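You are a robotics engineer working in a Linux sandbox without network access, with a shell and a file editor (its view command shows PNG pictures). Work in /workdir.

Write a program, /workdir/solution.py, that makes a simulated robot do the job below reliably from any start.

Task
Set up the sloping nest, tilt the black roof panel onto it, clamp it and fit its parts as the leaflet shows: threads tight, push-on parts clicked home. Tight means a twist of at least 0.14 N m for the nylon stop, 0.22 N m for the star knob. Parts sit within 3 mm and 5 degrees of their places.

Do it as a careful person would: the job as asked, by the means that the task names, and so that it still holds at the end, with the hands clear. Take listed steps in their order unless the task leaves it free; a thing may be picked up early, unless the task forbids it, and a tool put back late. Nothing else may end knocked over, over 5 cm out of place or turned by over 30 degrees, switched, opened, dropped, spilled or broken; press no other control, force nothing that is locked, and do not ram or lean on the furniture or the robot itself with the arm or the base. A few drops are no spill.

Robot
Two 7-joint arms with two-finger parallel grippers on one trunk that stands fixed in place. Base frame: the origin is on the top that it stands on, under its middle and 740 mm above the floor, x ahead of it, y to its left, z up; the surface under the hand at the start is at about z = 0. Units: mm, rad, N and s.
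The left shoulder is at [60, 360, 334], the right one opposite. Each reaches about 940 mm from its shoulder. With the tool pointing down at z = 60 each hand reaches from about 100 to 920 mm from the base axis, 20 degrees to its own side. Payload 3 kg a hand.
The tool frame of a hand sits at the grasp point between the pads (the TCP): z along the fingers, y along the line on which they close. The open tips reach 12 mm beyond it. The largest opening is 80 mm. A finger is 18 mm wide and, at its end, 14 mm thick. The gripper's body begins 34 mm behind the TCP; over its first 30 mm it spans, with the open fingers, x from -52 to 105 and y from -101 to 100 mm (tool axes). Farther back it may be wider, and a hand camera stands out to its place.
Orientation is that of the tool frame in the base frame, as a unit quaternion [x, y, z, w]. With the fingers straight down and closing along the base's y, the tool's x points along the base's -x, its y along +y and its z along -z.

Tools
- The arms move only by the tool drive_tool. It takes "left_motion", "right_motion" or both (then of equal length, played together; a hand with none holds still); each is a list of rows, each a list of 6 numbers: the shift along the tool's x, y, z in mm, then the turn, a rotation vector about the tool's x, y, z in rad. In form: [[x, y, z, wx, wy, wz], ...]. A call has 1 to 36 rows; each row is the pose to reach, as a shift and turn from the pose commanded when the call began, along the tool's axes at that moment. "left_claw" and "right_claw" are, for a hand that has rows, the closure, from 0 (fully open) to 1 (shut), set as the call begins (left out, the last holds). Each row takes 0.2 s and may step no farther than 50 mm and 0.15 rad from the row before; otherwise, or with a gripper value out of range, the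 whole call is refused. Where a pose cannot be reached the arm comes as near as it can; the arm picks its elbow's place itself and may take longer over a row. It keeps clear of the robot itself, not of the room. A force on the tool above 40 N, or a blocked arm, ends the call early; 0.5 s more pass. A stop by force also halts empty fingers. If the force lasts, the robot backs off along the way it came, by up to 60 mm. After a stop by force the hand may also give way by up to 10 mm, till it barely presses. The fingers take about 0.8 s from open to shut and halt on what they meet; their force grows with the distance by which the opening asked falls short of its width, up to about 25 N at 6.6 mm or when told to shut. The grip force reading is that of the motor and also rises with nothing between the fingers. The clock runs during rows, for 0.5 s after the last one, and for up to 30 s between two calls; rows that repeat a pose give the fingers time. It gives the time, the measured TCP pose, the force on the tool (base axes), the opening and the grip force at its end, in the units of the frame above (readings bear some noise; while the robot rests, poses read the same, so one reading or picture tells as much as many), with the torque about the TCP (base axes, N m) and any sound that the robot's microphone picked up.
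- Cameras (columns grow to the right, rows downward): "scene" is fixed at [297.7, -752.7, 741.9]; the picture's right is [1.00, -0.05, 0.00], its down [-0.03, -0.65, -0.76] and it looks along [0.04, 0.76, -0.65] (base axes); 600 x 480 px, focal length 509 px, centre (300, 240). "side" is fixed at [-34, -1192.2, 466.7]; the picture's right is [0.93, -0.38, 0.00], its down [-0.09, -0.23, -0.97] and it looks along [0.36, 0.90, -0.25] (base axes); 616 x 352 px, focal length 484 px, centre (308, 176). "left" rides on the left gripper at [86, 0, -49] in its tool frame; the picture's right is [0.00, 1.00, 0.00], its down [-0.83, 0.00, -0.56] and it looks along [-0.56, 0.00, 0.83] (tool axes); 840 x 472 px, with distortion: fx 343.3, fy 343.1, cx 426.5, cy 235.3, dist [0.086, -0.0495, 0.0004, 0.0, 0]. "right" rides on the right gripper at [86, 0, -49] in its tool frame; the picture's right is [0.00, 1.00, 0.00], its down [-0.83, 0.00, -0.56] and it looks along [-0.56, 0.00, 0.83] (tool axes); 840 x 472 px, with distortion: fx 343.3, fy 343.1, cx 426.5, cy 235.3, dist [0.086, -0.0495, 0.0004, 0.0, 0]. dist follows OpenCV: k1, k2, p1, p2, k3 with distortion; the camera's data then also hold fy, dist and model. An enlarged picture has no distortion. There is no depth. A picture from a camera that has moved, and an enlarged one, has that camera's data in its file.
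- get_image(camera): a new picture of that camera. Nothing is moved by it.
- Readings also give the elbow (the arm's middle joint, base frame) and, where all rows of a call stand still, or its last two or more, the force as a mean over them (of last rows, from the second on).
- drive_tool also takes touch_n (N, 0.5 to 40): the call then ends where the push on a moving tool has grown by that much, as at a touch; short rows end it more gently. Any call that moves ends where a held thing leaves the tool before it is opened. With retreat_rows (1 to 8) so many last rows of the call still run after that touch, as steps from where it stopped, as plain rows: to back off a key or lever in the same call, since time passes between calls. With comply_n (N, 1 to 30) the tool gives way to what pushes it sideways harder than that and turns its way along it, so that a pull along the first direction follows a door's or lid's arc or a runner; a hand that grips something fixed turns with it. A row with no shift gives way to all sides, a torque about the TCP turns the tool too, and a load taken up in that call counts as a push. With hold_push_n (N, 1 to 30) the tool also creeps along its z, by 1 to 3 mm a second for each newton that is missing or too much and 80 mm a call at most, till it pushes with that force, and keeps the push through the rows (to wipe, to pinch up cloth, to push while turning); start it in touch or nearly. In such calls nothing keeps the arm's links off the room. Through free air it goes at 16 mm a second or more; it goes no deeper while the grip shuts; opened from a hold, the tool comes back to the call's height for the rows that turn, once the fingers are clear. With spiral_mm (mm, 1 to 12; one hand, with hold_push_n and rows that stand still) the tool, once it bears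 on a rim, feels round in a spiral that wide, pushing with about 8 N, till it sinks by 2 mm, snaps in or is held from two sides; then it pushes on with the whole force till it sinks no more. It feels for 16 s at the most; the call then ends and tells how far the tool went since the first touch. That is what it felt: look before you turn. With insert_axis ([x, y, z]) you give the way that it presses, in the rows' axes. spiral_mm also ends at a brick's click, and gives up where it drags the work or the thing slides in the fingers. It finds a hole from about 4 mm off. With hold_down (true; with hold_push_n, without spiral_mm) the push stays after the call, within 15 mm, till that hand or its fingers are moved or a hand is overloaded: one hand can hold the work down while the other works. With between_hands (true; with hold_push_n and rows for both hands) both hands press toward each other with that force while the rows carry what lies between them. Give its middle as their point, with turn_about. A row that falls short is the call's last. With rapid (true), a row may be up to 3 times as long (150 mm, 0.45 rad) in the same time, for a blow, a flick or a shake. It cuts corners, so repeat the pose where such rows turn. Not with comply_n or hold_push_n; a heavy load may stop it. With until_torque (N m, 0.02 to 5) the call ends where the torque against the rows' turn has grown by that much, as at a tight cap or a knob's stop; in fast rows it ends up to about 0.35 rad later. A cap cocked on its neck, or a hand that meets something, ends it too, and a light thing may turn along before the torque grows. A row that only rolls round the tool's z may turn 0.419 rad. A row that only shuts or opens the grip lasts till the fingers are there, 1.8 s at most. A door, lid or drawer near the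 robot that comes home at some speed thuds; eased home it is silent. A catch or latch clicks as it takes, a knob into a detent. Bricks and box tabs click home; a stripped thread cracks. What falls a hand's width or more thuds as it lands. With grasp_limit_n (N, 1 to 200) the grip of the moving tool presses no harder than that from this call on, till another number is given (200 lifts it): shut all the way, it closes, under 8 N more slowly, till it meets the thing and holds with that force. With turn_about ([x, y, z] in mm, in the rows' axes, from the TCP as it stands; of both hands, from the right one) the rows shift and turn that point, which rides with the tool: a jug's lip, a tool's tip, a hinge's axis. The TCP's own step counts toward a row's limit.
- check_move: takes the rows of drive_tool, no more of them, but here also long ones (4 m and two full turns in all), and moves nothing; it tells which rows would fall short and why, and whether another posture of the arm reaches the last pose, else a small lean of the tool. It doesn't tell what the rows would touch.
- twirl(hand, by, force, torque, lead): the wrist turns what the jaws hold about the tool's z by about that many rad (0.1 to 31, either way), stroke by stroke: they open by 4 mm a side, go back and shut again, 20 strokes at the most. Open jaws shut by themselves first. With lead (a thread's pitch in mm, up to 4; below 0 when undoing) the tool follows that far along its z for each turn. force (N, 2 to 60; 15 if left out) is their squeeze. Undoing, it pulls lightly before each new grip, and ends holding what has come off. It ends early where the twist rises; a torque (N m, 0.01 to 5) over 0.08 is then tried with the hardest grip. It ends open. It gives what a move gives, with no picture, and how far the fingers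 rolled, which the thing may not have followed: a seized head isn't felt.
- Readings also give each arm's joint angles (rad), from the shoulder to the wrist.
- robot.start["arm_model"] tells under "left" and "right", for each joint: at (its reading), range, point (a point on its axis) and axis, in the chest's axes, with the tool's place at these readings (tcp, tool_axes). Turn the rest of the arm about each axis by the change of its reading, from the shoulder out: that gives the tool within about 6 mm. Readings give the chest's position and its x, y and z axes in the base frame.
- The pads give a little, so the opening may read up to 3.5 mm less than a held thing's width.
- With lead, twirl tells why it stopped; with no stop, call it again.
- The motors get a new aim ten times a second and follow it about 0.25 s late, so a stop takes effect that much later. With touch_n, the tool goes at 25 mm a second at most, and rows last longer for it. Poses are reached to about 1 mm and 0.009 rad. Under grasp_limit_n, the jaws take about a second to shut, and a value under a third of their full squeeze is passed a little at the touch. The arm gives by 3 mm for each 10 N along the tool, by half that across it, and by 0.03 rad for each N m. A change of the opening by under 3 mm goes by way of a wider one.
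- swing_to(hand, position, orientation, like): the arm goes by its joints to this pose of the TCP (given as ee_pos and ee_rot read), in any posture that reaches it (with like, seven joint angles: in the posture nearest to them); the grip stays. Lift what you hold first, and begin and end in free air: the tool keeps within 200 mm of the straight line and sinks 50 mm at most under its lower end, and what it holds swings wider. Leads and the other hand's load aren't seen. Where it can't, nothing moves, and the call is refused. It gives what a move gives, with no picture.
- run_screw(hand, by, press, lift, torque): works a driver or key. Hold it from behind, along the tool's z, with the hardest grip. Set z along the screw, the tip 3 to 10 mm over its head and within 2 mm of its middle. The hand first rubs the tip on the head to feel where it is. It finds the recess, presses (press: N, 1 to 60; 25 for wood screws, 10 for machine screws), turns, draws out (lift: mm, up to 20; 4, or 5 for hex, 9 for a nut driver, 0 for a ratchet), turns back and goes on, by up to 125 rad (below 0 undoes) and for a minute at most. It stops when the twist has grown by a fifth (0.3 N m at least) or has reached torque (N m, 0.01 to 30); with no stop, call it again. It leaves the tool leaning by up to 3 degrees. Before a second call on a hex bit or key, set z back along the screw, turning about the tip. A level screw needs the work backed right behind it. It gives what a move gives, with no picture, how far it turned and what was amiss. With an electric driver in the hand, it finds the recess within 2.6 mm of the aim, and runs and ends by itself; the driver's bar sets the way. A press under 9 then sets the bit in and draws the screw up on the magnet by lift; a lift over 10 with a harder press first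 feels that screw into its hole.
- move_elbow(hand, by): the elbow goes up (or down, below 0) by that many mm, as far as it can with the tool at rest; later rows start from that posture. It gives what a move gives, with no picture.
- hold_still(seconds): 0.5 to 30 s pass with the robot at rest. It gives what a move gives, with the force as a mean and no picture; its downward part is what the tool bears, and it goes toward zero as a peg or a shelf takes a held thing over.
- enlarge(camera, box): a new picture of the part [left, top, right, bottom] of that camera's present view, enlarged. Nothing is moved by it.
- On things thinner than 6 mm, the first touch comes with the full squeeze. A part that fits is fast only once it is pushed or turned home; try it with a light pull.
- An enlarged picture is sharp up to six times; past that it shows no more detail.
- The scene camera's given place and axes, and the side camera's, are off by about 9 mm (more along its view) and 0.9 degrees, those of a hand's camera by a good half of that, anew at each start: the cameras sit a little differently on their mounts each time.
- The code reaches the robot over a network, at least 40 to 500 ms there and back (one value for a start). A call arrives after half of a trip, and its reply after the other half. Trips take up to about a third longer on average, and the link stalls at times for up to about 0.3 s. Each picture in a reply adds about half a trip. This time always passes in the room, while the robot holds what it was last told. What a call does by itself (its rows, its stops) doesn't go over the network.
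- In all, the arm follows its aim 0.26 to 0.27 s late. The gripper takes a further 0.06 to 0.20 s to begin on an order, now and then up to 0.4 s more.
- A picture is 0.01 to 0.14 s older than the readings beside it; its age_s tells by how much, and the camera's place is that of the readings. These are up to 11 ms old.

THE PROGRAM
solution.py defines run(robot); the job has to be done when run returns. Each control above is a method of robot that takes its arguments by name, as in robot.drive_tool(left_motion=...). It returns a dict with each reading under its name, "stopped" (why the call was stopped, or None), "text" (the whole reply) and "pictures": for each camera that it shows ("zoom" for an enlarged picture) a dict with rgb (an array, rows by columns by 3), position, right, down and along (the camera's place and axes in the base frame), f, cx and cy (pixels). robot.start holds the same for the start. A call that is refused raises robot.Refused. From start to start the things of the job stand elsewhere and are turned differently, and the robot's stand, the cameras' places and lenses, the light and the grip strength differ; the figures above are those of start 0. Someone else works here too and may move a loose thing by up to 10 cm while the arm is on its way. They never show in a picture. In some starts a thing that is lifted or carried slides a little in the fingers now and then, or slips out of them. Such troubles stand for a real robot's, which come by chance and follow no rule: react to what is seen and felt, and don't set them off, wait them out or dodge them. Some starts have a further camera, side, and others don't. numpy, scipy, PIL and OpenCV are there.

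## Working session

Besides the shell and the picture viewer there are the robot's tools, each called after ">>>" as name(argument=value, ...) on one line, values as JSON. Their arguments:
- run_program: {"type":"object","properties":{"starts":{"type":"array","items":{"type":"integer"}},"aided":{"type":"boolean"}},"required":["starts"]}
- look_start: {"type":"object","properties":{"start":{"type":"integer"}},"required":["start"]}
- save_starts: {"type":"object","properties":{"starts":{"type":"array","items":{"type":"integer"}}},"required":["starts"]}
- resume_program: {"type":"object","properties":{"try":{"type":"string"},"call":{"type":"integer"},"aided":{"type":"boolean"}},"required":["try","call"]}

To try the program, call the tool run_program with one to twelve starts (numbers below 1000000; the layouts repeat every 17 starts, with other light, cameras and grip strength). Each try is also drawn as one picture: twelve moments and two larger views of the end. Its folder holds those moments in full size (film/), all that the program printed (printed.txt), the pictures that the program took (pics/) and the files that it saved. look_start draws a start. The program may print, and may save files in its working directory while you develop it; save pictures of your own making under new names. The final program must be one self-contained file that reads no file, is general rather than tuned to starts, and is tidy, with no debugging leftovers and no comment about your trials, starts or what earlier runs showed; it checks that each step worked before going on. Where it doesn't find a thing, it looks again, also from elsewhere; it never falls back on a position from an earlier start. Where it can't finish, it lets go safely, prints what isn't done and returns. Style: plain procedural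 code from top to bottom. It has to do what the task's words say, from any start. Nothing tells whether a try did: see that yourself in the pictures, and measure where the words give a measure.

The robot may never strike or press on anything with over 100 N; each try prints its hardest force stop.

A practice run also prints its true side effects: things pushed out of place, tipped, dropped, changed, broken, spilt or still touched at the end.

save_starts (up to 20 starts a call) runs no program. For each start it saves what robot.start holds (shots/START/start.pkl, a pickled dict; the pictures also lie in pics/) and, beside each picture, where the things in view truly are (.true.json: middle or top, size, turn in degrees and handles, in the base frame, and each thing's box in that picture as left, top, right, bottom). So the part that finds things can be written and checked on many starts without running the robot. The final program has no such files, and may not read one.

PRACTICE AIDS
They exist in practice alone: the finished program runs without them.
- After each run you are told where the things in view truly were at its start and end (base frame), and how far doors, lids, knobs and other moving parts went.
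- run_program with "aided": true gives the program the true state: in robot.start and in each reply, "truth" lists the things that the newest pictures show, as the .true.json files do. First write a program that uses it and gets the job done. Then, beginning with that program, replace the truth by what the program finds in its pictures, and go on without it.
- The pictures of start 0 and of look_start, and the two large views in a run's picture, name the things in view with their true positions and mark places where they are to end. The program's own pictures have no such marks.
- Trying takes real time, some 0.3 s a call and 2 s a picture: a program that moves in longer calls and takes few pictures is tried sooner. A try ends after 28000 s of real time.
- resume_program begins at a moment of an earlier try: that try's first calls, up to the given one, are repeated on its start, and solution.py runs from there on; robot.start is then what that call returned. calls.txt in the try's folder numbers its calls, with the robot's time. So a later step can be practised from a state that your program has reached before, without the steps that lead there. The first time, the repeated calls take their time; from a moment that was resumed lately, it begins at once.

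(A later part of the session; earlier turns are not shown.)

```bash
cd /workdir; cat src/4_vision.py
```

```text
# ---------------------------------------------------------------- fitting shapes to pictures

def camera_pose(picture):
    axes = np.c_[picture["right"], picture["down"], picture["along"]]
    return frame(Rotation.from_matrix(axes).as_matrix(), picture["position"])


def photograph(hand, around=None):
    """An undistorted picture from a hand, wide or around some points, with the camera's corrected pose as "eye"."""
    lens = job["lens"][hand]
    full = np.array(lens["size"])
    size, centre = 0.86 * full, (full[0] / 2, 0)
    if around is not None:
        pixels = project(dict(lens, eye=tool(hand) @ job["mount"][hand] @ job["mount_error"][hand]), around)
        size = full * np.clip(((np.ptp(pixels, axis=0) + 90) / full).max(), 0.5, 1)
        centre = (pixels.min(0) + pixels.max(0)) / 2
    corner = np.clip(centre - size / 2, 0, full - size)
    box = [int(value) for value in (*corner, *(corner + size))]
    picture = dict(job["robot"].enlarge(camera=hand, box=box)["pictures"]["zoom"])
    picture.update(hand=hand, tool=tool(hand), width=opening(hand), given=camera_pose(picture),
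                   eye=camera_pose(picture) @ job["mount_error"][hand])
    return develop(picture)


def develop(picture):
    picture["tone"] = 100 * np.log(cv2.GaussianBlur(picture["rgb"].astype(np.float32), (0, 0), 0.8) + 60)
    picture["fingers"] = [block(*box, spacing=50) for box in finger_boxes(picture["width"])]
    picture["floor"] = max(1.2, 4 * np.median(norm(picture["tone"][:, 2:] - picture["tone"][:, :-2], axis=2) / 2))
    return picture


def project(picture, points):
    seen = moved(inv(picture["eye"]), points)
    return picture["f"] * seen[..., :2] / np.maximum(seen[..., 2:], 1) + (picture["cx"] - 0.5, picture["cy"] - 0.5)


def in_frame(picture, pixels, margin=3):
    height, width = picture["rgb"].shape[:2]
    return ((pixels > margin) & (pixels < (width - 1 - margin, height - 1 - margin))).all(-1)


def sample(picture, layer, points):
    """What a layer of a picture holds where points appear in it."""
    u, v = np.clip(np.round(project(picture, points)), 0, np.subtract(layer.shape[1::-1], 1)).astype(int).T
    return layer[v, u]


def behind(points, eye, solids, pose, grow):
    """Which points the solids at a pose, grown by some mm, hide from an eye."""
    points, eye = moved(inv(pose), points), moved(inv(pose), eye)
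    hidden = np.zeros(len(points), bool)
    for body in solids:
        here = points @ body["normals"].T - body["offsets"] - grow
        there = body["normals"] @ eye - body["offsets"] - grow
        crossing = here / np.where(here == there, 1e-9, here - there)
        enters = np.where(here >= there, crossing, 0).max(1, initial=0)
        hidden |= enters < np.where(here < there, crossing, 1).min(1, initial=1)
    return hidden


def visible_edges(picture, form, pose, screens=()):
    """Edge samples of a shape that a picture should show: indices, pixels and normals in the picture."""
    eye = picture["eye"][:3, 3]
    sight = moved(inv(pose), eye) - form["point"]
    front_a, front_b = (sight * form["face_a"]).sum(1) > 0, (sight * form["face_b"]).sum(1) > 0
    points = moved(pose, form["point"])
    i = np.flatnonzero(((front_a != front_b) | (form["sharp"] & front_a)) & (form["weight"] > 0)
                       & in_frame(picture, project(picture, points)))
    for screen in [(form["solids"], pose, -0.05), (picture["fingers"], picture["tool"], 1.0), *screens]:
        i = i[~behind(points[i], eye, *screen)]
    pixels = project(picture, points[i])
    along = unit(project(picture, moved(pose, form["point"][i] + 0.1 * form["way"][i])) - pixels)
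    return i, pixels, along[:, ::-1] * (1, -1)


def edge_offsets(picture, pixels, normals, span):
    """Where the picture has sharp edges across each sample, in pixels along its normal; 1000 fills the gaps."""
    steps = np.arange(-span - 5, span + 6)
    spots = pixels[:, None] + steps[:, None] * normals[:, None]
    left, centre, right = (cv2.remap(picture["tone"], np.float32(spots + aside * normals[:, None, ::-1] * (1, -1)), None,
                                     cv2.INTER_CUBIC, borderMode=cv2.BORDER_REPLICATE) for aside in (-1.5, 0, 1.5))
    profile = (left + centre + right) / 3
    slope = norm(profile[:, 2:] - profile[:, :-2], axis=2) / 2
    before, at, after = slope[:, 3:-5], slope[:, 4:-4], slope[:, 5:-3]
    peak = ((at >= before) & (at > after) & (at > picture["floor"]) & (at > 0.2 * at.max(1, keepdims=True))
            & (cv2.morphologyEx(slope, cv2.MORPH_TOPHAT, np.ones((1, 7)))[:, 4:-4] > 0.4 * picture["floor"])
            & (norm(right - left, axis=2)[:, 5:-5] / 3 < 0.55 * at))
    return np.where(peak, steps[5:-5] + 0.5 * (before - after) / np.minimum(before - 2 * at + after, -1e-6), 1000)


def refine(form, pose, pictures, freedom, axes=None, spans=(6, 4, 3), screens=()):
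    """Pulls a shape's edges onto those in the pictures; gives its pose and the share of edges found.

    freedom: how far it may plausibly shift (mm) and turn (degrees) along the axes of the pose "axes".
    """
    scale = np.r_[freedom[:3], np.radians(freedom[3:])]
    axes = (pose if axes is None else axes)[:3, :3]
    total, support = np.zeros(6), 0.0
    for span in spans:
        views = []
        for picture in pictures:
            i, pixels, normals = visible_edges(picture, form, pose, screens)
            if len(i) > 12:
                coarse = max(1.0, picture["f"] / norm(moved(pose, form["middle"]) - picture["eye"][:3, 3]) / 2.5)
                offsets = edge_offsets(picture, pixels, normals, int(span * coarse))
                views.append((picture, i, pixels, normals, offsets, coarse))
        if not views:
            return pose, 0.0
        for _ in range(4):
            pivot = frame(axes, moved(pose, form["middle"]))
            misses, slopes, weights = [], [], []
            for picture, i, pixels, normals, offsets, coarse in views:
                points = moved(pose, form["point"][i])
                now = project(picture, points)
                miss = ((now - pixels) * normals).sum(1)[:, None] - offsets
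                push = np.stack([((project(picture, points + 0.01 * axis) - now) * normals).sum(1) / 0.01
                                 for axis in axes.T], 1)
                misses.append(miss[np.arange(len(i)), np.abs(miss).argmin(1)] / coarse)
                slopes.append(np.c_[push, np.cross(moved(inv(pivot), points), push)] * scale / coarse)
                weights.append(form["weight"][i])
            miss, slope, weight = np.concatenate(misses), np.concatenate(slopes), np.concatenate(weights)
            support = weight[np.abs(miss) < 1].sum() / weight.sum()
            weighted = slope.T * weight / (1 + (miss / (0.28 * span)) ** 2) ** 2
            change = -np.linalg.solve(weighted @ slope + np.eye(6), weighted @ miss + total)
            total += change
            pose = pivot @ from_row(change * scale) @ inv(pivot) @ pose
    return pose, support


def edge_maps(picture):
    """For eight directions, each pixel's distance to the nearest edge that runs that way."""
    if "edge_maps" not in picture:
        tone = picture["tone"]
        gx, gy = cv2.Sobel(tone, cv2.CV_32F, 1, 0) / 8, cv2.Sobel(tone, cv2.CV_32F, 0, 1) / 8
        edges = cv2.Canny((gx * 50).astype(np.int16), (gy * 50).astype(np.int16), 35 * picture["floor"],
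                          70 * picture["floor"], L2gradient=True) > 0
        direction = np.arctan2(2 * (gx * gy).sum(2), (gx * gx - gy * gy).sum(2)) * 4 / np.pi
        picture["edge_maps"] = np.array([
            cv2.distanceTransform(np.uint8(~edges | (np.abs((direction - k + 4) % 8 - 4) > 0.9)), cv2.DIST_L2, 3)
            for k in range(8)])
    return picture["edge_maps"]


def likely_poses(form, poses, shifts, picture, blur, count, screens=(), least=0.0):
    """Tries poses under all shifts and gives the best few, with edges matched to within about blur mm."""
    maps, ranked = edge_maps(picture), []
    for pose in poses:
        i, _, normals = visible_edges(picture, form, pose, screens)
        if len(i) < 12:
            continue
        some = slice(None, None, 1 + len(i) // 200)
        i, bins = i[some], np.round(np.arctan2(normals[some, 1], normals[some, 0]) * 8 / np.pi).astype(int) % 8
        pixels = project(picture, moved(pose, form["point"][i]) + shifts[:, None])
        inside = in_frame(picture, pixels)
        u, v = np.moveaxis(np.round(pixels * inside[..., None]).astype(int), -1, 0)
        spread = blur * picture["f"] / norm(moved(pose, form["middle"]) - picture["eye"][:3, 3])
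        scores = (inside / (1 + (np.minimum(maps[bins, v, u], 99) / spread) ** 2)) @ form["weight"][i]
        ranked.append((scores.max() / form["weight"][i].sum(), shift(*shifts[scores.argmax()]) @ pose))
    return [pose for score, pose in sorted(ranked, key=lambda entry: -entry[0])[:count] if score > least]


def grid(axis_a, reach_a, axis_b, reach_b, pitch):
    """Shifts that cover a rectangle."""
    a, b = np.meshgrid(np.arange(-reach_a, reach_a + 0.1, pitch), np.arange(-reach_b, reach_b + 0.1, pitch))
    return np.outer(a, axis_a) + np.outer(b, axis_b)


def best_fit(form, guesses, pictures, freedom, **options):
    fits = [refine(form, guess, pictures, freedom, **options) for guess in guesses]
    return max(fits, key=lambda fit: fit[1], default=(None, 0.0))


# ---------------------------------------------------------------- finding the nest

def look(hand, eye, target, headings=(0, 40, -40, 90, -90)):
    """Takes a wide picture of a point from a place, with the first heading that the arm can manage."""
    goals = []
    along = unit(np.subtract(target, eye))
    for heading in headings:
        right = turn("z", heading)[:3, 1]
        right = unit(right - along * (right @ along))
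        goals.append(frame(np.c_[right, np.cross(along, right), along], eye) @ inv(job["mount"][hand]))
    postures, slack = postures_for(hand, goals)
    for posture in postures[slack > 0.08]:
        if job["nest"] is None:
            arrived = swing(hand, posture)
        else:
            make_room(hand, forward(hand, posture)[0][0])
            arrived = clearance(hand, [posture], surroundings())[0] > 25 and travel(hand, posture)
        if arrived:
            set_fingers(hand, 80)
            return photograph(hand)
    return None


def find_nest():
    """Draws both hands back and up, then searches the bench for the nest from above."""
    for hand in HANDS:
        side = np.sign(job["arm"][hand]["point"][0, 1])
        drive(hand, shift(400, tool(hand)[1, 3], 420) @ DOWN, 40)
        drive(hand, shift(400, side * 560, 420) @ DOWN, 40)
    for hand, y in (("right", 100), ("left", 200), ("right", -120), ("left", 20)):
        waiting = joints(hand)
        picture = look(hand, (300, y, 540), (420, y, 100))
        if picture is not None:
            poses = [shift(420, y, 0) @ turn("z", heading) @ NEST_RISE for heading in range(-30, 31, 3)]
            guesses = likely_poses(NEST, poses, grid((1, 0, 0), 160, (0, 1, 0), 240, 8), picture, 5, 3)
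            pose, support = best_fit(NEST, guesses, [picture], (20, 20, 8, 1, 1, 5), axes=np.eye(4), spans=(10, 6, 4, 3))
            if support > 0.55:
                job["nest"] = pose
                return
        swing(hand, waiting)
    raise RuntimeError("the nest was not found")


def solve_mounts(pictures, search):
    """Makes all views of the nest agree, looking for it up to search mm from where it is thought to be."""
    sightings = []
    for picture in pictures:
        poses = [shift(0, 0, z) @ job["nest"] for z in np.arange(-search, search + 1, 6)]
        guesses = likely_poses(NEST, poses, grid((1, 0, 0), search, (0, 1, 0), search, 3), picture, 2, 3)
        pose, support = best_fit(NEST, guesses, [picture], (20, 20, 20, 3, 3, 3), spans=(10, 6, 4, 3, 2))
        if support > 0.6:
            sightings.append((picture, inv(picture["eye"]) @ pose))
    if any(sum(picture["hand"] == hand for picture, _ in sightings) < 3 for hand in HANDS):
        raise RuntimeError("the cameras did not show the nest well enough")

    def unpack(x):
        return {"left": from_row(x[:6]), "right": from_row(x[6:12])}, from_row(x[12:]) @ NEST_RISE

    def disagreement(x):
        errors, nest = unpack(x)
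        rows = [to_row(inv(nest) @ picture["given"] @ errors[picture["hand"]] @ seen) for picture, seen in sightings]
        stands_on_bench = x[14:17] * (1, 400, 400)
        return np.r_[(np.array(rows) * (1, 1, 1, 200, 200, 200)).ravel(), stands_on_bench]

    start = np.r_[np.zeros(12), to_row(job["nest"] @ inv(NEST_RISE))]
    solution = least_squares(disagreement, start, x_scale="jac", loss="soft_l1", f_scale=0.4).x
    job["mount_error"], job["nest"] = unpack(solution)
    for picture in pictures:
        picture["eye"] = picture["given"] @ job["mount_error"][picture["hand"]]


def calibrate():
    """Views the nest from many sides, to locate it exactly and learn how each camera sits on its hand."""
    middle = job["nest"][:3, 3]
    views = [((-110, 0, 280), (0,)), ((-60, -150, 270), (75, 45, 20)), ((10, 0, 310), (0, 30, -30)),
             ((-60, 150, 270), (-75, -45, -20)), ((-200, 0, 220), (0, 30, -30)), ((-70, 0, 300), (140, -140, 100, -100))]
    pictures = [look(hand, middle + offset, middle + (10, 0, 0), headings)
                for hand in reversed(HANDS) for offset, headings in views]
    pictures = [picture for picture in pictures if picture]
    for search in (36, 0):
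        solve_mounts(pictures, search)
    plate = moved(job["nest"], grid((1, 0, 0), 60, (0, 1, 0), 60, 10))
    for hand in HANDS:
        greys = [sample(picture, picture["rgb"], plate) for picture in pictures if picture["hand"] == hand]
        job["grey"][hand] = np.median(np.concatenate(greys), 0)


def look_down(target, height=400, aside=(0, 0)):
    """A wide picture of a point from about above it, by the nearer hand that can take it."""
    for ahead in (0, 70, -70, 140, -140, 220):
        for hand in sorted(HANDS, key=lambda hand: effort(hand, target)):
            picture = look(hand, np.add(target, (ahead + aside[0], aside[1], height)), target)
            if picture:
                return picture
    return None


def nest_views():
    """Wide pictures of the nest from its left and from its right."""
    return list(filter(None, [look_down(job["nest"][:3, 3], 310, (-120, y)) for y in (70, -70)]))
```

```bash
cd /workdir; cat src/8_panel.py src/9_run.py src/debug.py src/t_all.py src/t_x.py; cat dev/ed.py dev/ev.py dev/lg.sh dev/off.py
```

```text
# ---------------------------------------------------------------- the panel

# One finger on the motor's dowel and one on the high edge: the firm hold that is nearest to the panel's middle.
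PANEL_GRASP = shift(44, 19, 6.3) @ turn("y", 6) @ turn("z", -90) @ DOWN @ shift(0, 30.5, -12)
PANEL_WIDTH = 61


def panel_in_place(pictures):
    """Measures the panel's pose on the nest; tells whether it lies where it should."""
    place = job["nest"] @ PANEL_PLACE
    pose, support = fit_panel([place], pictures, (5, 5, 5, 2, 2, 2))
    log('   panel', _show(inv(place) @ pose), round(support, 2))
    if support < 0.6:
        return False
    job["panel"] = pose
    return np.less(apart(pose, place), (2.5, 1.5)).all()


def lift_panel(hand):
    """Takes hold of the panel and lifts it a little; tells whether it is in the hand."""
    goal = job["panel"] @ PANEL_GRASP
    make_room(hand, job["nest"] @ PANEL_PLACE @ PANEL_GRASP)
    set_fingers(hand, PANEL_WIDTH + SPARE)
    postures, slack = postures_for(hand, [hover(goal)])
    if slack[0] < 0 or not travel(hand, postures[0]):
        raise RuntimeError("the roof panel is out of reach")
    pose, support = fit_panel([job["panel"]], [photograph(hand)], (2, 2, 1, 0.3, 0.3, 1))
    if support < 0.55 or not reach(hand, pose @ PANEL_GRASP @ shift(0, 0, -15), pace=5, touch_n=6):
        return False
    drive(hand, pose @ PANEL_GRASP @ shift(0, 0, 2), 1.5, touch_n=2.5)
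    log('   panel touch', _show(inv(pose @ PANEL_GRASP) @ tool(hand)))
    if apart(tool(hand), pose @ PANEL_GRASP)[0] < 3.5:
        set_fingers(hand, 0)
    if abs(opening(hand) - PANEL_WIDTH) > 3:
        return False
    return drive(hand, pose @ shift(0, 0, 15), 3, PANEL_GRASP) and holding(hand)


def carry_panel(hand):
    """Turns and tilts the held panel beside the nest, then brings it over the pads; tells whether it got there."""
    start, nest = tool(hand) @ inv(PANEL_GRASP), job["nest"]
    aside, (_, left, height) = nest @ shift(60, 430, 80), moved(inv(nest), start[:3, 3])
    if left < 200:
        way = [(shift(*nest[:3, 2] * max(0, 80 - height)) @ start, 5)]
    else:
        way = [(frame(start[:3, :3], (*aside[:2, 3], 100)), 10), (aside, 18), (nest @ shift(60, 0, 80), 14)]
    way.append((nest @ shift(6, 0, 72), 10))
    return all(drive(hand, pose, pace, PANEL_GRASP) and holding(hand) for pose, pace in way)


def lay_panel(hand):
    """Lowers the held panel between the clamp posts onto the pads and against the stops."""
    place, expected = job["nest"] @ PANEL_PLACE, tool(hand) @ inv(PANEL_GRASP)
    pose, support = fit_panel([expected], [photograph(hand, moved(expected, PANEL["cloud"]))], (2, 2, 2, 2, 2, 2))
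    log('   panel in hand', _show(inv(expected) @ pose), support)
    grasp = inv(pose) @ tool(hand) if support > 0.55 else PANEL_GRASP
    reach(hand, place @ shift(3, 0, 36) @ grasp, 0.7, 6)
    drive(hand, place @ shift(2.5, 0, 4), 3, grasp, touch_n=4)
    drive(hand, place @ shift(0.3, 0, 2), 1, grasp, touch_n=4)
    drive(hand, place @ shift(0, 0, -3), 1, grasp, touch_n=6)
    log('   panel down', _show(inv(place) @ tool(hand) @ inv(grasp)))


def place_panel():
    """Tilts the panel onto the nest and sees that it lies against the stops."""
    hand = "left"
    for _ in range(6):
        carried = lift_panel(hand) and carry_panel(hand)
        if carried:
            lay_panel(hand)
        elif holding(hand):
            lower(hand)
        set_fingers(hand, PANEL_WIDTH + SPARE)
        drive(hand, hover(tool(hand)), 12)
        if carried:
            job["panel"] = job["nest"] @ PANEL_PLACE
            if panel_in_place(nest_views()):
                return
        print('panel again', carried)
        find_panel()
    raise RuntimeError("the roof panel could not be laid on the nest")


# ---------------------------------------------------------------- the job

def begin(robot):
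    start = robot.start
    job.clear()
    job.update(robot=robot, readings=start, heard=[], nest=None, panel=None, loose=[], fitted=[], lost_at=None,
               grey={}, failed=[], dice=np.random.default_rng(0),
               arm={hand: read_arm(start, hand) for hand in HANDS},
               mount_error={hand: np.eye(4) for hand in HANDS})
    job["mount"] = {hand: inv(tool(hand)) @ camera_pose(start["pictures"][hand]) for hand in HANDS}
    job["lens"] = {hand: dict(f=picture["f"], cx=picture["cx"], cy=picture["cy"], size=picture["rgb"].shape[1::-1])
                   for hand, picture in start["pictures"].items()}


def build():
    """Goes through the leaflet's steps, and looks the finished module over."""
    find_nest()
    calibrate()
    find_panel()
    survey()
    for kind, place in NEST_STEPS:
        fit(kind, job["nest"] @ place)
    place_panel()
    for kind, place in CLAMP_STEPS:
        fit(kind, job["nest"] @ place)
    if not panel_in_place(nest_views()):
        raise RuntimeError("the roof panel shifted while it was clamped")
    for kind, place in PANEL_STEPS:
        fit(kind, job["panel"] @ place)
    pictures = nest_views()
    if not panel_in_place(pictures):
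        raise RuntimeError("the roof panel shifted while its parts were fitted")
    for part in job["fitted"]:
        if part["kind"] != "rest pad" and not sits(seen_at(part, pictures), part["pose"]):
            print(f"Not confirmed at the last look: a {part['kind']}.")


def stand_clear(hand):
    """Puts down whatever a hand still holds, and takes the arm out of the way."""
    if holding(hand):
        lower(hand)
        set_fingers(hand, opening(hand) + 2 * SPARE)
        drive(hand, hover(tool(hand)), 12)
    if job["nest"] is not None:
        travel(hand, parked(hand, job["nest"][:3, 3])[0])


def run(robot):
    begin(robot)
    try:
        build()
        print("The module is built.")
    except (RuntimeError, robot.Refused) as trouble:
        steps = [kind for kind, _ in NEST_STEPS + CLAMP_STEPS + PANEL_STEPS][len(job["fitted"]):]
        print(f"Not finished: {trouble}. Not fitted: {', '.join(steps) or 'nothing'}.")
    for hand in sorted(HANDS, key=holding, reverse=True):
        stand_clear(hand)

# ---- development logging
import pickle, sys, time
np.set_printoptions(precision=2, suppress=True, linewidth=200)
_log = open('log.txt', 'w'); _n = [0, 0]
def log(*a): print(*a, file=_log, flush=True)
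def _stack():
    f = sys._getframe(2); names = []
    while f and f.f_code.co_name != 'run':
        if not f.f_code.co_name.startswith(('<', '_')): names.append(f.f_code.co_name)
        f = f.f_back
    return '/'.join(names[:4][::-1])
_command, _photograph, _can_reach = command, photograph, can_reach
def can_reach(hand, goal):
    _n[1] += 1; t = job['robot'].check_move(**rows_through(hand, line_to(hand, goal, 15)))['text']
    if 'fall short' in t: log(_n[1], _stack(), 'CANNOT', [l for l in t.split('\n') if 'short' in l], _show(goal), joints(hand))
    return 'fall short' not in t
def command(name, **a):
    hand = a.get('hand') or ('left' if 'left_motion' in a else 'right')
    _n[1] += 1
    try: r = _command(name, **a)
    except Exception as e:
        log(_n[1], _stack(), name, 'REFUSED', e, np.array(a.get('position', 0)), np.array(a.get('like', 0))); _n[1] -= 1; raise
    ex = [l[:110] for l in r['text'].split('\n') if not l.startswith(('time_s', 'left_', 'right_', 'chest', 'left j', 'right j', 'stops so', 'head pan'))]
    T = tool(hand)
    log(_n[1], r['time_s'], _stack(), hand[0], {k: (round(v, 2) if isinstance(v, float) else v) for k, v in a.items() if not isinstance(v, (list, str))} or '', T[:3, 3], 'F', (T[:3, :3].T @ r[hand + '_contact_force']).round(1), 'M', T[:3, :3].T @ r[hand + '_wrist_torque'], 'w', r[hand + '_width'], r[hand + '_grip_force'], ex or '')
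    return r
def photograph(hand, *a):
    p = _photograph(hand, *a); _n[0] += 1; _n[1] += 1
    d = {k: v for k, v in p.items() if k not in ('tone', 'fingers', 'rgb')}
    d['png'] = cv2.imencode('.png', p['rgb'])[1]; d['stack'] = _stack(); d['call'] = _n[1]
    d['job'] = {k: v for k, v in job.items() if k not in ('robot', 'readings')}
    d['job']['readings'] = {k: v for k, v in job['readings'].items() if k != 'pictures'}
    pickle.dump(d, open('p%03d.pkl' % _n[0], 'wb')); log(_n[1], 'PIC', _n[0], _stack())
    return p
def _show(v):
    if isinstance(v, np.ndarray) and v.shape == (4, 4):
        return '<%s %s>' % (v[:3, 3].round(1), Rotation.from_matrix(v[:3, :3]).as_euler('xyz', degrees=True).round(1))
    if isinstance(v, dict): return '{%s %s}' % (v.get('kind', ''), _show(v['pose'])) if 'pose' in v else '{%s %s cost %.1f grasp %s q%s}' % (_show(v['part']), v['hand'], v['cost'], _show(v['grasp']), v['posture']) if 'part' in v else '{..}'
    if isinstance(v, (list, tuple)): return '(' + ', '.join(_show(x) for x in v[:6]) + ')'
    return str(round(v, 2) if isinstance(v, float) else v)
def _trace(name):
    f = globals()[name]
    def _g(*a, **k):
        t = time.process_time(); r = f(*a, **k); log('  =', name, _show(r), '%.1fs' % (time.process_time() - t)); return r
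    globals()[name] = _g
import warnings; warnings.filterwarnings('ignore', message='Gimbal')
for _name in TRACE: _trace(_name)
TRACE=['fit_panel','plan_direct','plan_any','plan_strokes','confirm','discover']
TRACE=['fit_panel','plan_direct','plan_any','plan_strokes','confirm','discover']
def run(robot):
    restore(robot); job['lens']={h:dict(f=343,cx=426,cy=235,size=(840,472)) for h in HANDS}; job['lost_at']=None
    place_panel()
    for kind,place in CLAMP_STEPS: fit(kind,job['nest']@place)
    view_panel()
    for kind,place in PANEL_STEPS: fit(kind,job['panel']@place)
    view_panel()
    for hand in HANDS: make_room(hand,shift(900,0,0))
def sub(f,a,b):
    f='/workdir/src/'+f if '/' not in f else f
    s=open(f).read(); assert s.count(a)==1,(f,a,s.count(a)); open(f,'w').write(s.replace(a,b))
def subdef(f,name,new):
    import re
    f='/workdir/src/'+f; s=open(f).read()
    m=re.search(r'^def %s\(.*?(?=\n\n\n|\n*\Z)'%name,s,re.S|re.M); assert m,name
    open(f,'w').write(s[:m.start()]+new.strip('\n')+s[m.end():])
"""one line per pick attempt that did not end in a clean fit"""
import sys,re,glob
for run in sys.argv[1:]:
  for d in sorted(glob.glob('/workdir/runs/'+run)):
    L=open(d+'/log.txt').read().split('\n'); print('==',d.split('/')[-1])
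    idx=[i for i,l in enumerate(L) if re.match(r'  = plan_(direct|any) \{',l)]+[len(L)]
    for a,b in zip(idx,idx[1:]):
        seg=L[a:b]; m=re.match(r'  = plan_(\w+) \{\{(.*?) <(.*?)>\} (\w+) cost (\S+) grasp <(.*?)> q(.*?)\}',seg[0])
        ev=[]
        for l in seg[1:]:
            w=l.split()
            if 'CANNOT' in l: ev.append('%s CANNOT %s'%(w[0],l.split('CANNOT')[1][:150].split(']')[0]))
            elif 'confirm False' in l: ev.append('gone')
            elif 'REFUSED' in l: pass
            elif 'stopped in' in l and not re.search('insert|set_down/drive|lay_panel|lift_panel/drive',l): ev.append('%s %s %s'%(w[0],w[2][-22:],l.split('hand):')[1][:32] if 'hand):' in l else l.split('stopped in')[1][:60]))
            elif 'held thing left' in l: ev.append('%s %s LEFT'%(w[0],w[2][-22:]))
            elif 'short' in l: ev.append('%s %s short'%(w[0],w[2][-22:]))
            elif 'spiral_mm' in l: ev.append('spiral')
            if 'thud' in l or 'crack' in l: ev.append(w[0]+' thud')
            if l.startswith('   in hand'):
                v=[float(x) for x in re.findall(r'-?\d+\.?\d*',l)]
                if max(map(abs,v))>3.5: ev.append('slid %s'%v)
            if l.startswith('   seen') and 'build' not in ''.join(seg[:seg.index(l)][-8:]) and l is next(x for x in seg if x.startswith('   seen')):
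                mm=re.search(r'(>|None) (\S+) ',l)
                if float(mm.group(2))<0.65: ev.append('seen '+mm.group(2))
        if 'set_down' in seg[1]: ev=ev and ev+['(rest)']; seg=seg[:2]
        elif not any('PIC' in l and 'pick' in l for l in seg) and not any('CANNOT' in e for e in ev): ev.append('NOTRAVEL')
        if any('set_down' in l for l in seg[2:]): ev.append('relay')
        if ev and ev!=['spiral'] or (ev and '-s' in sys.argv):
            print(re.sub(r'\s+',' ','%s %s %s %s %s c%s: %s'%(seg[1].split()[0],m.group(1)[0],m.group(2).split()[-1],[round(float(x)) for x in re.findall(r'-?\d+\.?\d*',m.group(3))],m.group(4)[0],m.group(5),'; '.join(ev))).replace(', ',','))
#!/bin/bash
# lg.sh run from to
awk -v a=$2 -v b=$3 '$1 ~ /^[0-9]+$/ {n=$1} n>=a && n<=b' /workdir/runs/$1/log.txt | sed -E "s/ +/ /g; s/\[ /[/g; s/ \]/]/g; s/the force on the tool changed by as much as was asked.*/TOUCH/; s/build\///; s/fit\///" | cut -c1-${4:-190}
"""offline helpers: exec the src files, load saved pictures"""
import glob,pickle,os,sys,re,json
import numpy as np, cv2
np.set_printoptions(precision=2,suppress=True,linewidth=200)
import warnings; warnings.filterwarnings('ignore', message='Gimbal')
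for _f in sorted(glob.glob('/workdir/src/[0-9]_*.py')):
    exec(compile(open(_f).read(),_f,'exec'))
def rundir(s):
    return s if os.path.isdir(s) else sorted(glob.glob('/workdir/runs/*'+s))[-1]
def pic(run,n,state=False):
    d=pickle.load(open('%s/p%03d.pkl'%(rundir(run),n),'rb'))
    d['rgb']=cv2.imdecode(d.pop('png'),1); d['n']=n
    if state: job.clear(); job.update(d['job'])
    return develop(d)
def npics(run): return len(glob.glob(rundir(run)+'/p???.pkl'))
def show(v):
    return '<%s %s>' % (v[:3, 3].round(1), Rotation.from_matrix(v[:3, :3]).as_euler('xyz', degrees=True).round(1))
def draw(p,items=(),text='',up=1):
    im=p['rgb'][:,:,::-1].copy()
    if up!=1: im=cv2.resize(im,None,fx=up,fy=up,interpolation=cv2.INTER_CUBIC)
    for it in items:
        form,pose=it[:2]
        i,px,_=visible_edges(p,form,pose)
        for u,v in (px+0.5)*up-0.5: im[int(round(v)),int(round(u))]=(255,0,255) if len(it)<4 else it[3]
        if len(it)>2 and len(px): cv2.putText(im,it[2],tuple(int(x*up) for x in px.max(0)),0,0.4,(0,255,255),1)
    cv2.putText(im,str(p.get('n',''))+' '+text,(5,15),0,0.5,(0,255,255),1)
    return im
def montage(ims,cols,scale,out='/workdir/v/a.png'):
    ims=[cv2.resize(im,None,fx=scale,fy=scale,interpolation=cv2.INTER_AREA if scale<1 else cv2.INTER_CUBIC) if scale!=1 else im for im in ims]
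    h=max(i.shape[0] for i in ims); w=max(i.shape[1] for i in ims)
    ims=[np.pad(i,((0,h-i.shape[0]),(0,w-i.shape[1]),(0,0))) for i in ims]
    while len(ims)%cols: ims.append(ims[0]*0)
    cv2.imwrite(out,np.vstack([np.hstack(ims[i:i+cols]) for i in range(0,len(ims),cols)]))
def parse(t):
    v=[float(x) for x in re.findall(r'-?\d+\.?\d*',re.search(r'<.*?>',t).group(0))]
    return frame(Rotation.from_euler('xyz',v[3:6],degrees=True).as_matrix(),v[:3])
def truth(start):
    out={}
    for f in glob.glob('/workdir/shots/%d/pics/*.true.json'%(start%17)):
        for t in json.load(open(f))['things']: out[(t['name'],tuple(t['centre']))]=t
    return list(out.values())
if __name__=='__main__':
    run,cols,scale=sys.argv[1],int(sys.argv[2]),float(sys.argv[3])
    montage([draw(p,text=p['stack'][-50:]) for p in (pic(run,int(n)) for n in sys.argv[4:])],cols,scale)
```

```bash
cd /workdir; python dev/ev.py '017*' | cut -c1-260; cat runs/017_start1/printed.txt
```

```text
== 017_start1
129 a pad [211,398,0,0,0,4] r c7.4: relay
171 a pad [220,304,0,0,0,-2] r c4.2: relay
331 d bar [203,-21,0,0,0,149] r c5.1: 345 down/look/travel/swing LEFT
349 d bar [166,17,0,0,0,-149] r c6.9: gone
356 a bar [138,-42,0,0,0,170] l c3.9: relay
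408 a bar [164,15,11,-149,-90,0] r c5.9: relay
428 a bar [154,-4,11,-150,-90,0] r c5.9: relay
442 a bar [154,-4,11,-150,-90,0] r c6.0: relay
457 a bar [154,-4,11,-150,-90,0] r c5.9: relay
473 a bar [154,-4,11,-150,-90,0] r c5.8: relay
490 a bar [154,-4,11,-150,-90,0] r c6.0: relay
504 a bar [154,-4,11,-150,-90,0] r c5.8: relay
519 a bar [154,-4,11,-150,-90,0] l c5.8: relay
539 a bar [154,-4,11,-150,-90,0] l c5.9: relay
553 a bar [154,-4,11,-150,-90,0] l c6.0: relay
568 a bar [153,-1,11,180,-90,0] l c5.9: relay
583 a bar [153,-1,11,180,-90,0] r c6.1: relay
602 a bar [154,-4,11,-150,-90,0] l c6.0: relay
621 a bar [153,-1,11,180,-90,0] r c5.8: relay
== 017_start106
273 a bar [212,-266,0,0,0,-161] l c2.1: relay
495 d spout [435,-205,0,0,0,13] r c4.5: gone
506 a spout [502,-156,0,0,0,-1] r c5.6: relay
== 017_start107
183 d stop [225,-127,0,0,0,11] l c3.2: slid [-1.1,-0.1,2.1,-0.0,5.3,-0.0]
243 a bar [228,-325,0,0,0,-174] l c2.0: relay
289 a bar [296,-109,0,0,0,156] l c5.9: relay
450 d slider [424,-375,0,0,0,69] r c3.9: 458 build/fit/pick/drive the held thing left the tool; t
462 d slider [412,-370,0,0,0,69] r c4.1: slid [-0.2,2.6,-0.6,5.6,0.1,-0.2]
483 d slider [345,-355,0,0,0,76] l c3.7: slid [-0.5,0.3,-3.7,-0.0,0.0,0.0]
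== 017_start111
136 a pad [246,161,0,0,0,12] r c5.5: relay
203 d stop [248,114,0,0,0,10] r c5.4: 239 panel/set_fingers/stay the force on the tool passed it
518 a spout [407,-119,0,0,0,12] r c4.7: relay
== 017_start112
196 d stop [99,39,0,0,0,10] r c3.9: slid [-3.1,-0.0,0.9,-0.3,6.6,-0.0]; spiral
277 a bar [192,-280,0,0,0,-177] l c4.9: relay
== 017_start114
160 d pad [300,285,0,0,0,9] r c7.4: 167 build/fit/pick/drive the force on the tool changed b
176 d pad [299,285,0,0,0,0] r c5.7: 185 build/fit/pick/drive the force on the tool changed b
194 a pad [299,285,0,0,0,10] l c6.0: relay
269 d stop [302,101,0,0,0,13] r c8.8: 275 build/fit/pick/drive the force on the tool changed b
281 a stop [302,101,0,0,0,15] r c5.5: relay
381 a bar [212,-211,0,0,0,178] l c3.4: relay
623 a motor [545,-127,0,0,0,22] r c5.9: relay
== 017_start116
138 a pad [220,410,0,0,0,11] r c8.0: 146 build/fit/pick/drive the force on the tool changed b
178 a pad [310,427,0,0,0,9] l c6.2: relay
302 d stop [189,121,0,0,0,0] r c2.9: slid [-0.5,-0.6,-0.4,-2.3,7.7,-0.1]
494 d buffer [343,-87,0,0,0,22] r c4.7: 506 fit/carry/travel/swing LEFT
510 d buffer [379,-94,0,0,0,0] r c4.3: gone
517 d buffer [382,-95,0,0,0,10] r c4.3: gone
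524 d buffer [382,-95,0,0,0,10] r c4.3: gone
557 a buffer [360,-80,8,34,90,0] r c5.6: relay
576 a buffer [143,-60,8,0,90,0] l c6.0: relay
597 a buffer [152,-45,8,60,90,0] l c5.6: relay
613 a buffer [152,-45,8,60,90,0] l c5.0: relay
651 d slider [295,-167,0,0,0,116] r c4.9: 663 down/look/travel/swing LEFT
== 017_start7
94 a pad [238,339,0,0,0,10] r c5.2: relay
131 a pad [201,414,0,0,0,9] r c10.7: 138 build/fit/pick/drive the force on the tool changed b
148 a pad [174,298,0,0,0,-1] r c5.5: 154 CANNOT ["right hand would fall short: row 4,5 (row 4: the arm would meet the robot's body; short by 4.0 mm and 0.0 rad; no clear posture reaches the last p
155 a pad [174,298,0,0,0,-1] r c8.6: 160 CANNOT ["right hand would fall short: row 5 (row 5: the arm would meet the robot's body; short by 11.0 mm and 0.0 rad; another posture of the arm reaches th
161 a pad [174,298,0,0,0,-1] r c10.1: 165 CANNOT ["right hand would fall short: row 3,4,5 (row 3: the arm would meet the robot's body; short by 5.0 mm and 0.0 rad; no clear posture reaches the las
166 a pad [174,298,0,0,0,-1] r c7.4: relay
205 a pad [202,414,0,0,0,0] r c10.4: 212 build/fit/pick/drive the force on the tool changed b
221 a pad [202,413,0,0,0,0] r c11.4: relay
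431 d knob [188,-147,0,0,0,31] r c5.0: spiral; spiral; spiral; relay
660 d spout [317,-26,0,0,0,1] r c5.4: 669 fit/pick/reach/drive the force on the tool changed b
pick failed rest pad
pick failed clamp bar
pick failed clamp bar
Not finished: a clamp bar could not be fitted. Not fitted: clamp bar, star knob, star knob, rail buffer, rail buffer, rail slider, rail slider, drain spout, drain spout, motor, control box.
```

```bash
cd /workdir; cat dev/t6.py; echo ------; cat dev/t12.py; echo -----; cat dev/t14.py
```

```text
exec(open('/workdir/dev/off.py').read().split("if __name__")[0])
import time
base=pickle.load(open('/workdir/dev/job2.pkl','rb'))
PANEL_PLACE = shift(-0.7, 0, 27.8)
def world(s):
    f='/workdir/dev/job%d.pkl'%s
    if os.path.exists(f): job.update(pickle.load(open(f,'rb')))
    else:
        job.update(base); T=truth(s); c=[t for t in T if 'panel' in t['name']][0]['centre']
        job['nest']=shift(c[0]+35,c[1]-355,0)@NEST_RISE; job['panel']=shift(c[0],c[1],35)@turn('z',90)
        job['loose']=[dict(kind=t['name'],pose=shift(*t['centre'][:2],0)@turn('z',t['yaw']+{'clamp bar':-90,'star knob':30}.get(t['name'],0))) for t in T if t['name'] in KINDS]
    job.update(fitted=[],failed=[],dice=np.random.default_rng(0))
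    for h in HANDS: job['readings'][h+'_joint angles']=parked(h,(900,0,0))[0]
def go(hand,q,goal,w,load=None):
    job['readings'][hand+'_width']=w; t=''
    for h,p in ((other(hand),parked(other(hand),wrist_of(goal))[0]),(hand,q)):
        if np.abs(joints(h)-p).max()>(0.2 if h!=hand else 0):
            t0=time.time(); r=plan_route(h,p,load if h==hand else None); job['readings'][h+'_joint angles']=p
            t+='!NOROUTE'+h if r is None else '~%d/%.0fs'%(len(r),time.time()-t0) if len(r)>3 or time.time()-t0>3 else ''
    return t
#MAIN
for s in map(int,sys.argv[1:]):
    world(s)
    out=[]; t0=time.time()
    for steps in (NEST_STEPS,CLAMP_STEPS,PANEL_STEPS):
        if steps is CLAMP_STEPS: job['panel']=job['nest']@PANEL_PLACE
        for kind,place in steps:
            place=(job['panel'] if steps is PANEL_STEPS else job['nest'])@place
            txt=kind.split()[-1][:3]+':'
            for k in range(3):
                parts=[p for p in job['loose'] if p['kind']==kind]
                if not parts: break
                plan=plan_pick(parts,place); direct=plan and plan['direct']
                if not plan: txt+='NOPICK%s'%parts[0]['pose'][:2,3].round(); forget(parts[0]); break
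                part,hand,grasp,q=(plan[k] for k in ('part','hand','grasp','posture'))
                txt+=go(hand,q,part['pose']@grasp,plan['width']); forget(part)
                txt+=hand[0].upper()+('%.0f'%lean(grasp,DOWN) if lean(grasp,DOWN)>1 else '')+('(%.0f)'%plan['cost'] if plan['cost']>7 else '')+('f' if abs(q[4])>2 else '')
                if direct:
                    pl=[place@turn('z',a) for a in KINDS[kind]['alike']]; qs,c=placing(hand,kind,pl,[grasp]*len(pl)); i=c.argmin()
                    txt+=go(hand,qs[i],pl[i]@grasp,30,load_box(kind,grasp))
                    if 'torque' in KINDS[kind]:
                        y=np.degrees(np.arctan2(-grasp[1,1],-grasp[0,1])); st=plan_strokes(hand,kind,pl[i]@turn('z',y)@shift(0,0,5)); txt+='[%d,%d]'%st if st else ''
                    break
                rest=plan_rest(hand,kind,grasp,place)
                if not rest: txt+='NOREST'; break
                txt+=go(hand,rest[1],rest[0]@grasp,30,load_box(kind,grasp))
                txt+='>%s'%rest[0][:2,3].round().astype(int); job['loose'].append(dict(kind=kind,pose=rest[0]))
            else: txt+='FAIL'
            if not re.fullmatch(r'...:([LR]\d*)?',txt): out.append(txt)
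            job['fitted'].append(dict(kind=kind,pose=place))
    print(s,job['nest'][:2,3].round(),' '.join(out),'%.0fs'%(time.time()-t0),flush=True)
------
exec(open('/workdir/dev/off.py').read().split("if __name__")[0])
def cases(runs):
    for run in runs:
        L=open(rundir(run)+'/log.txt').read().split('\n')
        for i,l in enumerate(L):
            if '= plan_' in l and '{{' in l: kind=re.search(r'{{(.*?) <',l).group(1); grasp=parse(l.split('grasp')[1])
            if 'PIC' in l and 'in_hand' in l: yield run,int(l.split()[2]),kind,grasp
#MAIN
out={}; ims=[]
for run,n,kind,grasp in cases(sys.argv[1:]):
    p=pic(run,n,True); now=p['tool']; form=KINDS[kind]['shape']; exp=now@inv(grasp)
    a,m0=fit_part(kind,[exp],[p],(0.3,0.2,0.3,0.1,0.5,0.1),now,[])
    poses=[now@turn('y',t)@inv(grasp) for t in range(-48,49,4)]
    g=likely_poses(form,poses,grid(now[:3,0],24,now[:3,2],24,1)+14*now[:3,2],p,0.7,4)
    b,m1=fit_part(kind,g,[p],(2,0.5,2,0.5,4,0.5),now,[])
    d=lambda x:(moved(inv(now)@x,form['middle'])-moved(inv(grasp),form['middle']))[[0,2]].round(1).tolist()
    out.setdefault(kind,[]).append('%.2f%s %.2f%s'%(m0,d(a),m1,d(b)))
    if m0<0.62: ims.append(draw(p,[(form,a),(form,b,'',(0,255,0))],kind+' %.2f %.2f'%(m0,m1))[:,170:670])
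for k,v in out.items(): print(k,' | '.join(v).replace(', ',','))
montage(ims[:8],4,0.7)
-----
exec(open('/workdir/dev/off.py').read().split("if __name__")[0])
names=['tip','tip','f1','f1','f2','f2','body','wrist','nose','cw','cam','boom']
ims=[]
for a in sys.argv[1:]:
    run,call=a.split(':'); L=open(rundir(run)+'/log.txt').read().split('\n')
    i=next(i for i,l in enumerate(L) if l.startswith(call+' '))
    n=int(next(l for l in L[i::-1] if 'PIC' in l).split()[2]); p=pic(run,n,True)
    pos=[float(x) for x in re.search(r'\[(.*?)\] F',L[i]).group(1).split()]; w=float(L[i].split(' w ')[1].split()[0])
    T=frame(p['tool'][:3,:3],pos); part=min(job['loose'],key=lambda q:norm(q['pose'][:3,3]-pos)); cloud,slabs=surroundings(part)
    g=box_gaps(finger_boxes(w)+HAND_BODY,moved(inv(T),cloud))
    print(a,'pic',n,show(T),'rel',(T[:3,3]-part['pose'][:3,3]).round(1),re.search(r'F \[.*?\] M \[.*?\]',L[i]).group(0))
    for k in np.argsort(g.min(1))[:3]:
        c=cloud[g[k].argmin()]; print('   ',names[k],g[k].min().round(1),'tool',moved(inv(T),c).round(),'nest',moved(inv(job['nest']),c).round(),'base',c.round())
    q,_=solve(p['hand'],[T],[joints(p['hand'])]); C,R=arm_balls(p['hand'],q); d=norm(C[0][:,None]-cloud,axis=2)-R[:,None]
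    print('    arm ball',d.min(1).argmin(),d.min().round(),cloud[d.min(0).argmin()].round(),'own',box_gaps(finger_boxes(w),moved(inv(T)@part['pose'],KINDS[part['kind']]['shape']['cloud'])).min().round(1))
    ims.append(draw(p,[(KINDS[part['kind']]['shape'],part['pose'])],a))
montage(ims,2,0.7)
```

```bash
cd /workdir; dev/lg.sh 017_start1 339 349 230; echo; dev/lg.sh 017_start116 659 664 230; echo; dev/lg.sh 017_start107 456 460 230;  dev/lg.sh 017_start116 503 507 230
```

```text
339 806.0 pick/drive r {'touch_n': 6} [204.7 -17.2 50.9] F [0.9 0.2 -0.9] M [-0.01 -0. -0.] w 32.8 0.1 
340 808.0 pick/drive r {'touch_n': 6} [202. -19.1 18.6] F [0.5 -1. -0.6] M [0.01 0.04 -0.02] w 32.8 0.1 
341 808.8 pick/reach/drive r {'touch_n': 6} [203.7 -19.5 18.6] F [0.3 0.5 0.5] M [-0.01 0.03 -0.01] w 32.8 0.0 
342 809.6 pick/reach/drive r {'touch_n': 6} [202.9 -20.1 19.6] F [1.2 1.1 -0.3] M [0.01 -0.01 0.02] w 32.8 0.1 
343 810.6 pick/set_fingers/stay r {'right_claw': 1.0} [203. -20.5 19.5] F [0.2 -0.5 0.1] M [-0.01 0.01 0.02] w 21.1 31.2 
344 812.6 pick/drive r [206.8 -13.8 88.1] F [0.8 -0.3 -0.3] M [0.04 0.02 -0.01] w 21.5 0.3 
345 813.8 look_down/look/travel/swing r [213.8 -14.2 100.9] F [0.8 0.4 -0.3] M [0.03 0.02 -0.] w 0.2 21.8 ['stopped (right hand): the held thing left the tool; the commanded pose is now the measured one']
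346 815.5 look_down/look/travel/swing r [246.7 -19.8 271.5] F [-0.1 0.1 -0.3] M [0.01 0.01 0.01] w 0.2 21.4 
347 816.9 look_down/look/set_fingers/stay r {'right_claw': 0.0} [246.6 -19.6 270.8] F [-0.1 0.2 -1.1] M [-0.02 0.01 -0.03] w 79.6 0.0 
348 PIC 49 survey/look_down/look
 = discover None 0.6s
 = discover None 0.0s
 = plan_direct {{clamp bar <[165.6 17.3 0.1] [0. 0. -148.6]>} right cost 6.9 grasp <[0. -1. 19.] [180. 0. 90.]> q[1.28 0.1 0.01 2.75 -0.01 0.29 -0.81]} 2.6s
349 821.7 pick/set_fingers/stay r {'right_claw': 0.6} [246.6 -19.6 270.8] F [-0.4 0.1 1.2] M [-0.02 0.03 -0.01] w 32.5 0.0 

659 1945.1 pick/drive r {'touch_n': 6} [296.6 -167. 33.1] F [0.5 0. -0.] M [0. -0.03 -0.03] w 25.3 0.2 
660 1946.0 pick/reach/drive r {'touch_n': 6} [295.5 -166.8 33.5] F [-0.1 0.5 0.8] M [0.01 0. 0.01] w 25.3 0.0 
661 1947.1 pick/set_fingers/stay r {'right_claw': 1.0} [295.5 -166.8 33.5] F [0.9 0.4 -0.3] M [-0.01 -0.01 0.03] w 11.3 33.9 
662 1949.3 pick/drive r [301.5 -163.9 102.4] F [0.4 0.2 -0.8] M [-0. 0.01 0.01] w 11.3 0.1 
663 1950.5 look_down/look/travel/swing r [301.4 -163.9 102.1] F [-0.3 0.8 -0.] M [-0. 0.02 0.03] w 0.1 26.5 ['stopped (right hand): the held thing left the tool; the commanded pose is now the measured one']
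664 1956.1 look_down/look/travel/swing r [338.6 -166.7 271.4] F [0.8 -0. -0.1] M [-0.03 -0.02 -0.03] w 0.1 26.4 

456 1437.9 pick/drive r {'touch_n': 6} [423.8 -375.1 31.1] F [0.8 0.5 -0.1] M [-0.01 0.03 -0.] w 26.2 0.1 
457 1439.4 pick/set_fingers/stay r {'right_claw': 1.0} [423.8 -375.1 31.2] F [0. -0. -0.8] M [0.02 0. 0.01] w 11.3 38.3 
458 1442.1 pick/drive r [424.9 -374.8 100.1] F [0. 0.1 0.2] M [0.02 0.02 -0.02] w 0.0 29.4 ['stopped in row 7 (right hand): the held thing left the tool; the commanded pose is now the measured one']
459 1447.1 look_down/look/travel/swing r [467.3 -375.3 270.2] F [0.3 0.2 1.4] M [-0.02 0.04 0.01] w 0.0 30.0 
460 1449.0 look_down/look/set_fingers/stay r {'right_claw': 0.0} [467.5 -375.1 270.6] F [-0. 0.2 -0.5] M [0.04 -0.01 0.] w 79.8 0.0 
503 1627.7 pick/reach/drive r {'touch_n': 6} [343.2 -86.9 32.7] F [1.5 -0.5 -0.2] M [-0.03 0.02 0.01] w 25.7 0.1 
504 1628.9 pick/set_fingers/stay r {'right_claw': 1.0} [343. -86.9 32.9] F [-0.4 0.7 -1.] M [-0. 0.01 0.] w 14.9 33.9 
505 1631.1 pick/drive r [344.4 -94.2 100.1] F [0.1 0.1 1.4] M [0. -0.01 -0.] w 14.9 33.9 
506 1633.8 carry/travel/swing r [343.4 -94.2 300.] F [0.1 -0.7 -1.] M [0. -0.03 -0.02] w 0.0 26.3 ['stopped (right hand): the held thing left the tool; the commanded pose is now the measured one']
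507 1638.1 look_down/look/travel/swing r [386.6 -94. 270.8] F [0.4 -0.7 -0.2] M [0.03 -0.02 -0.05] w 0.0 26.9 
```

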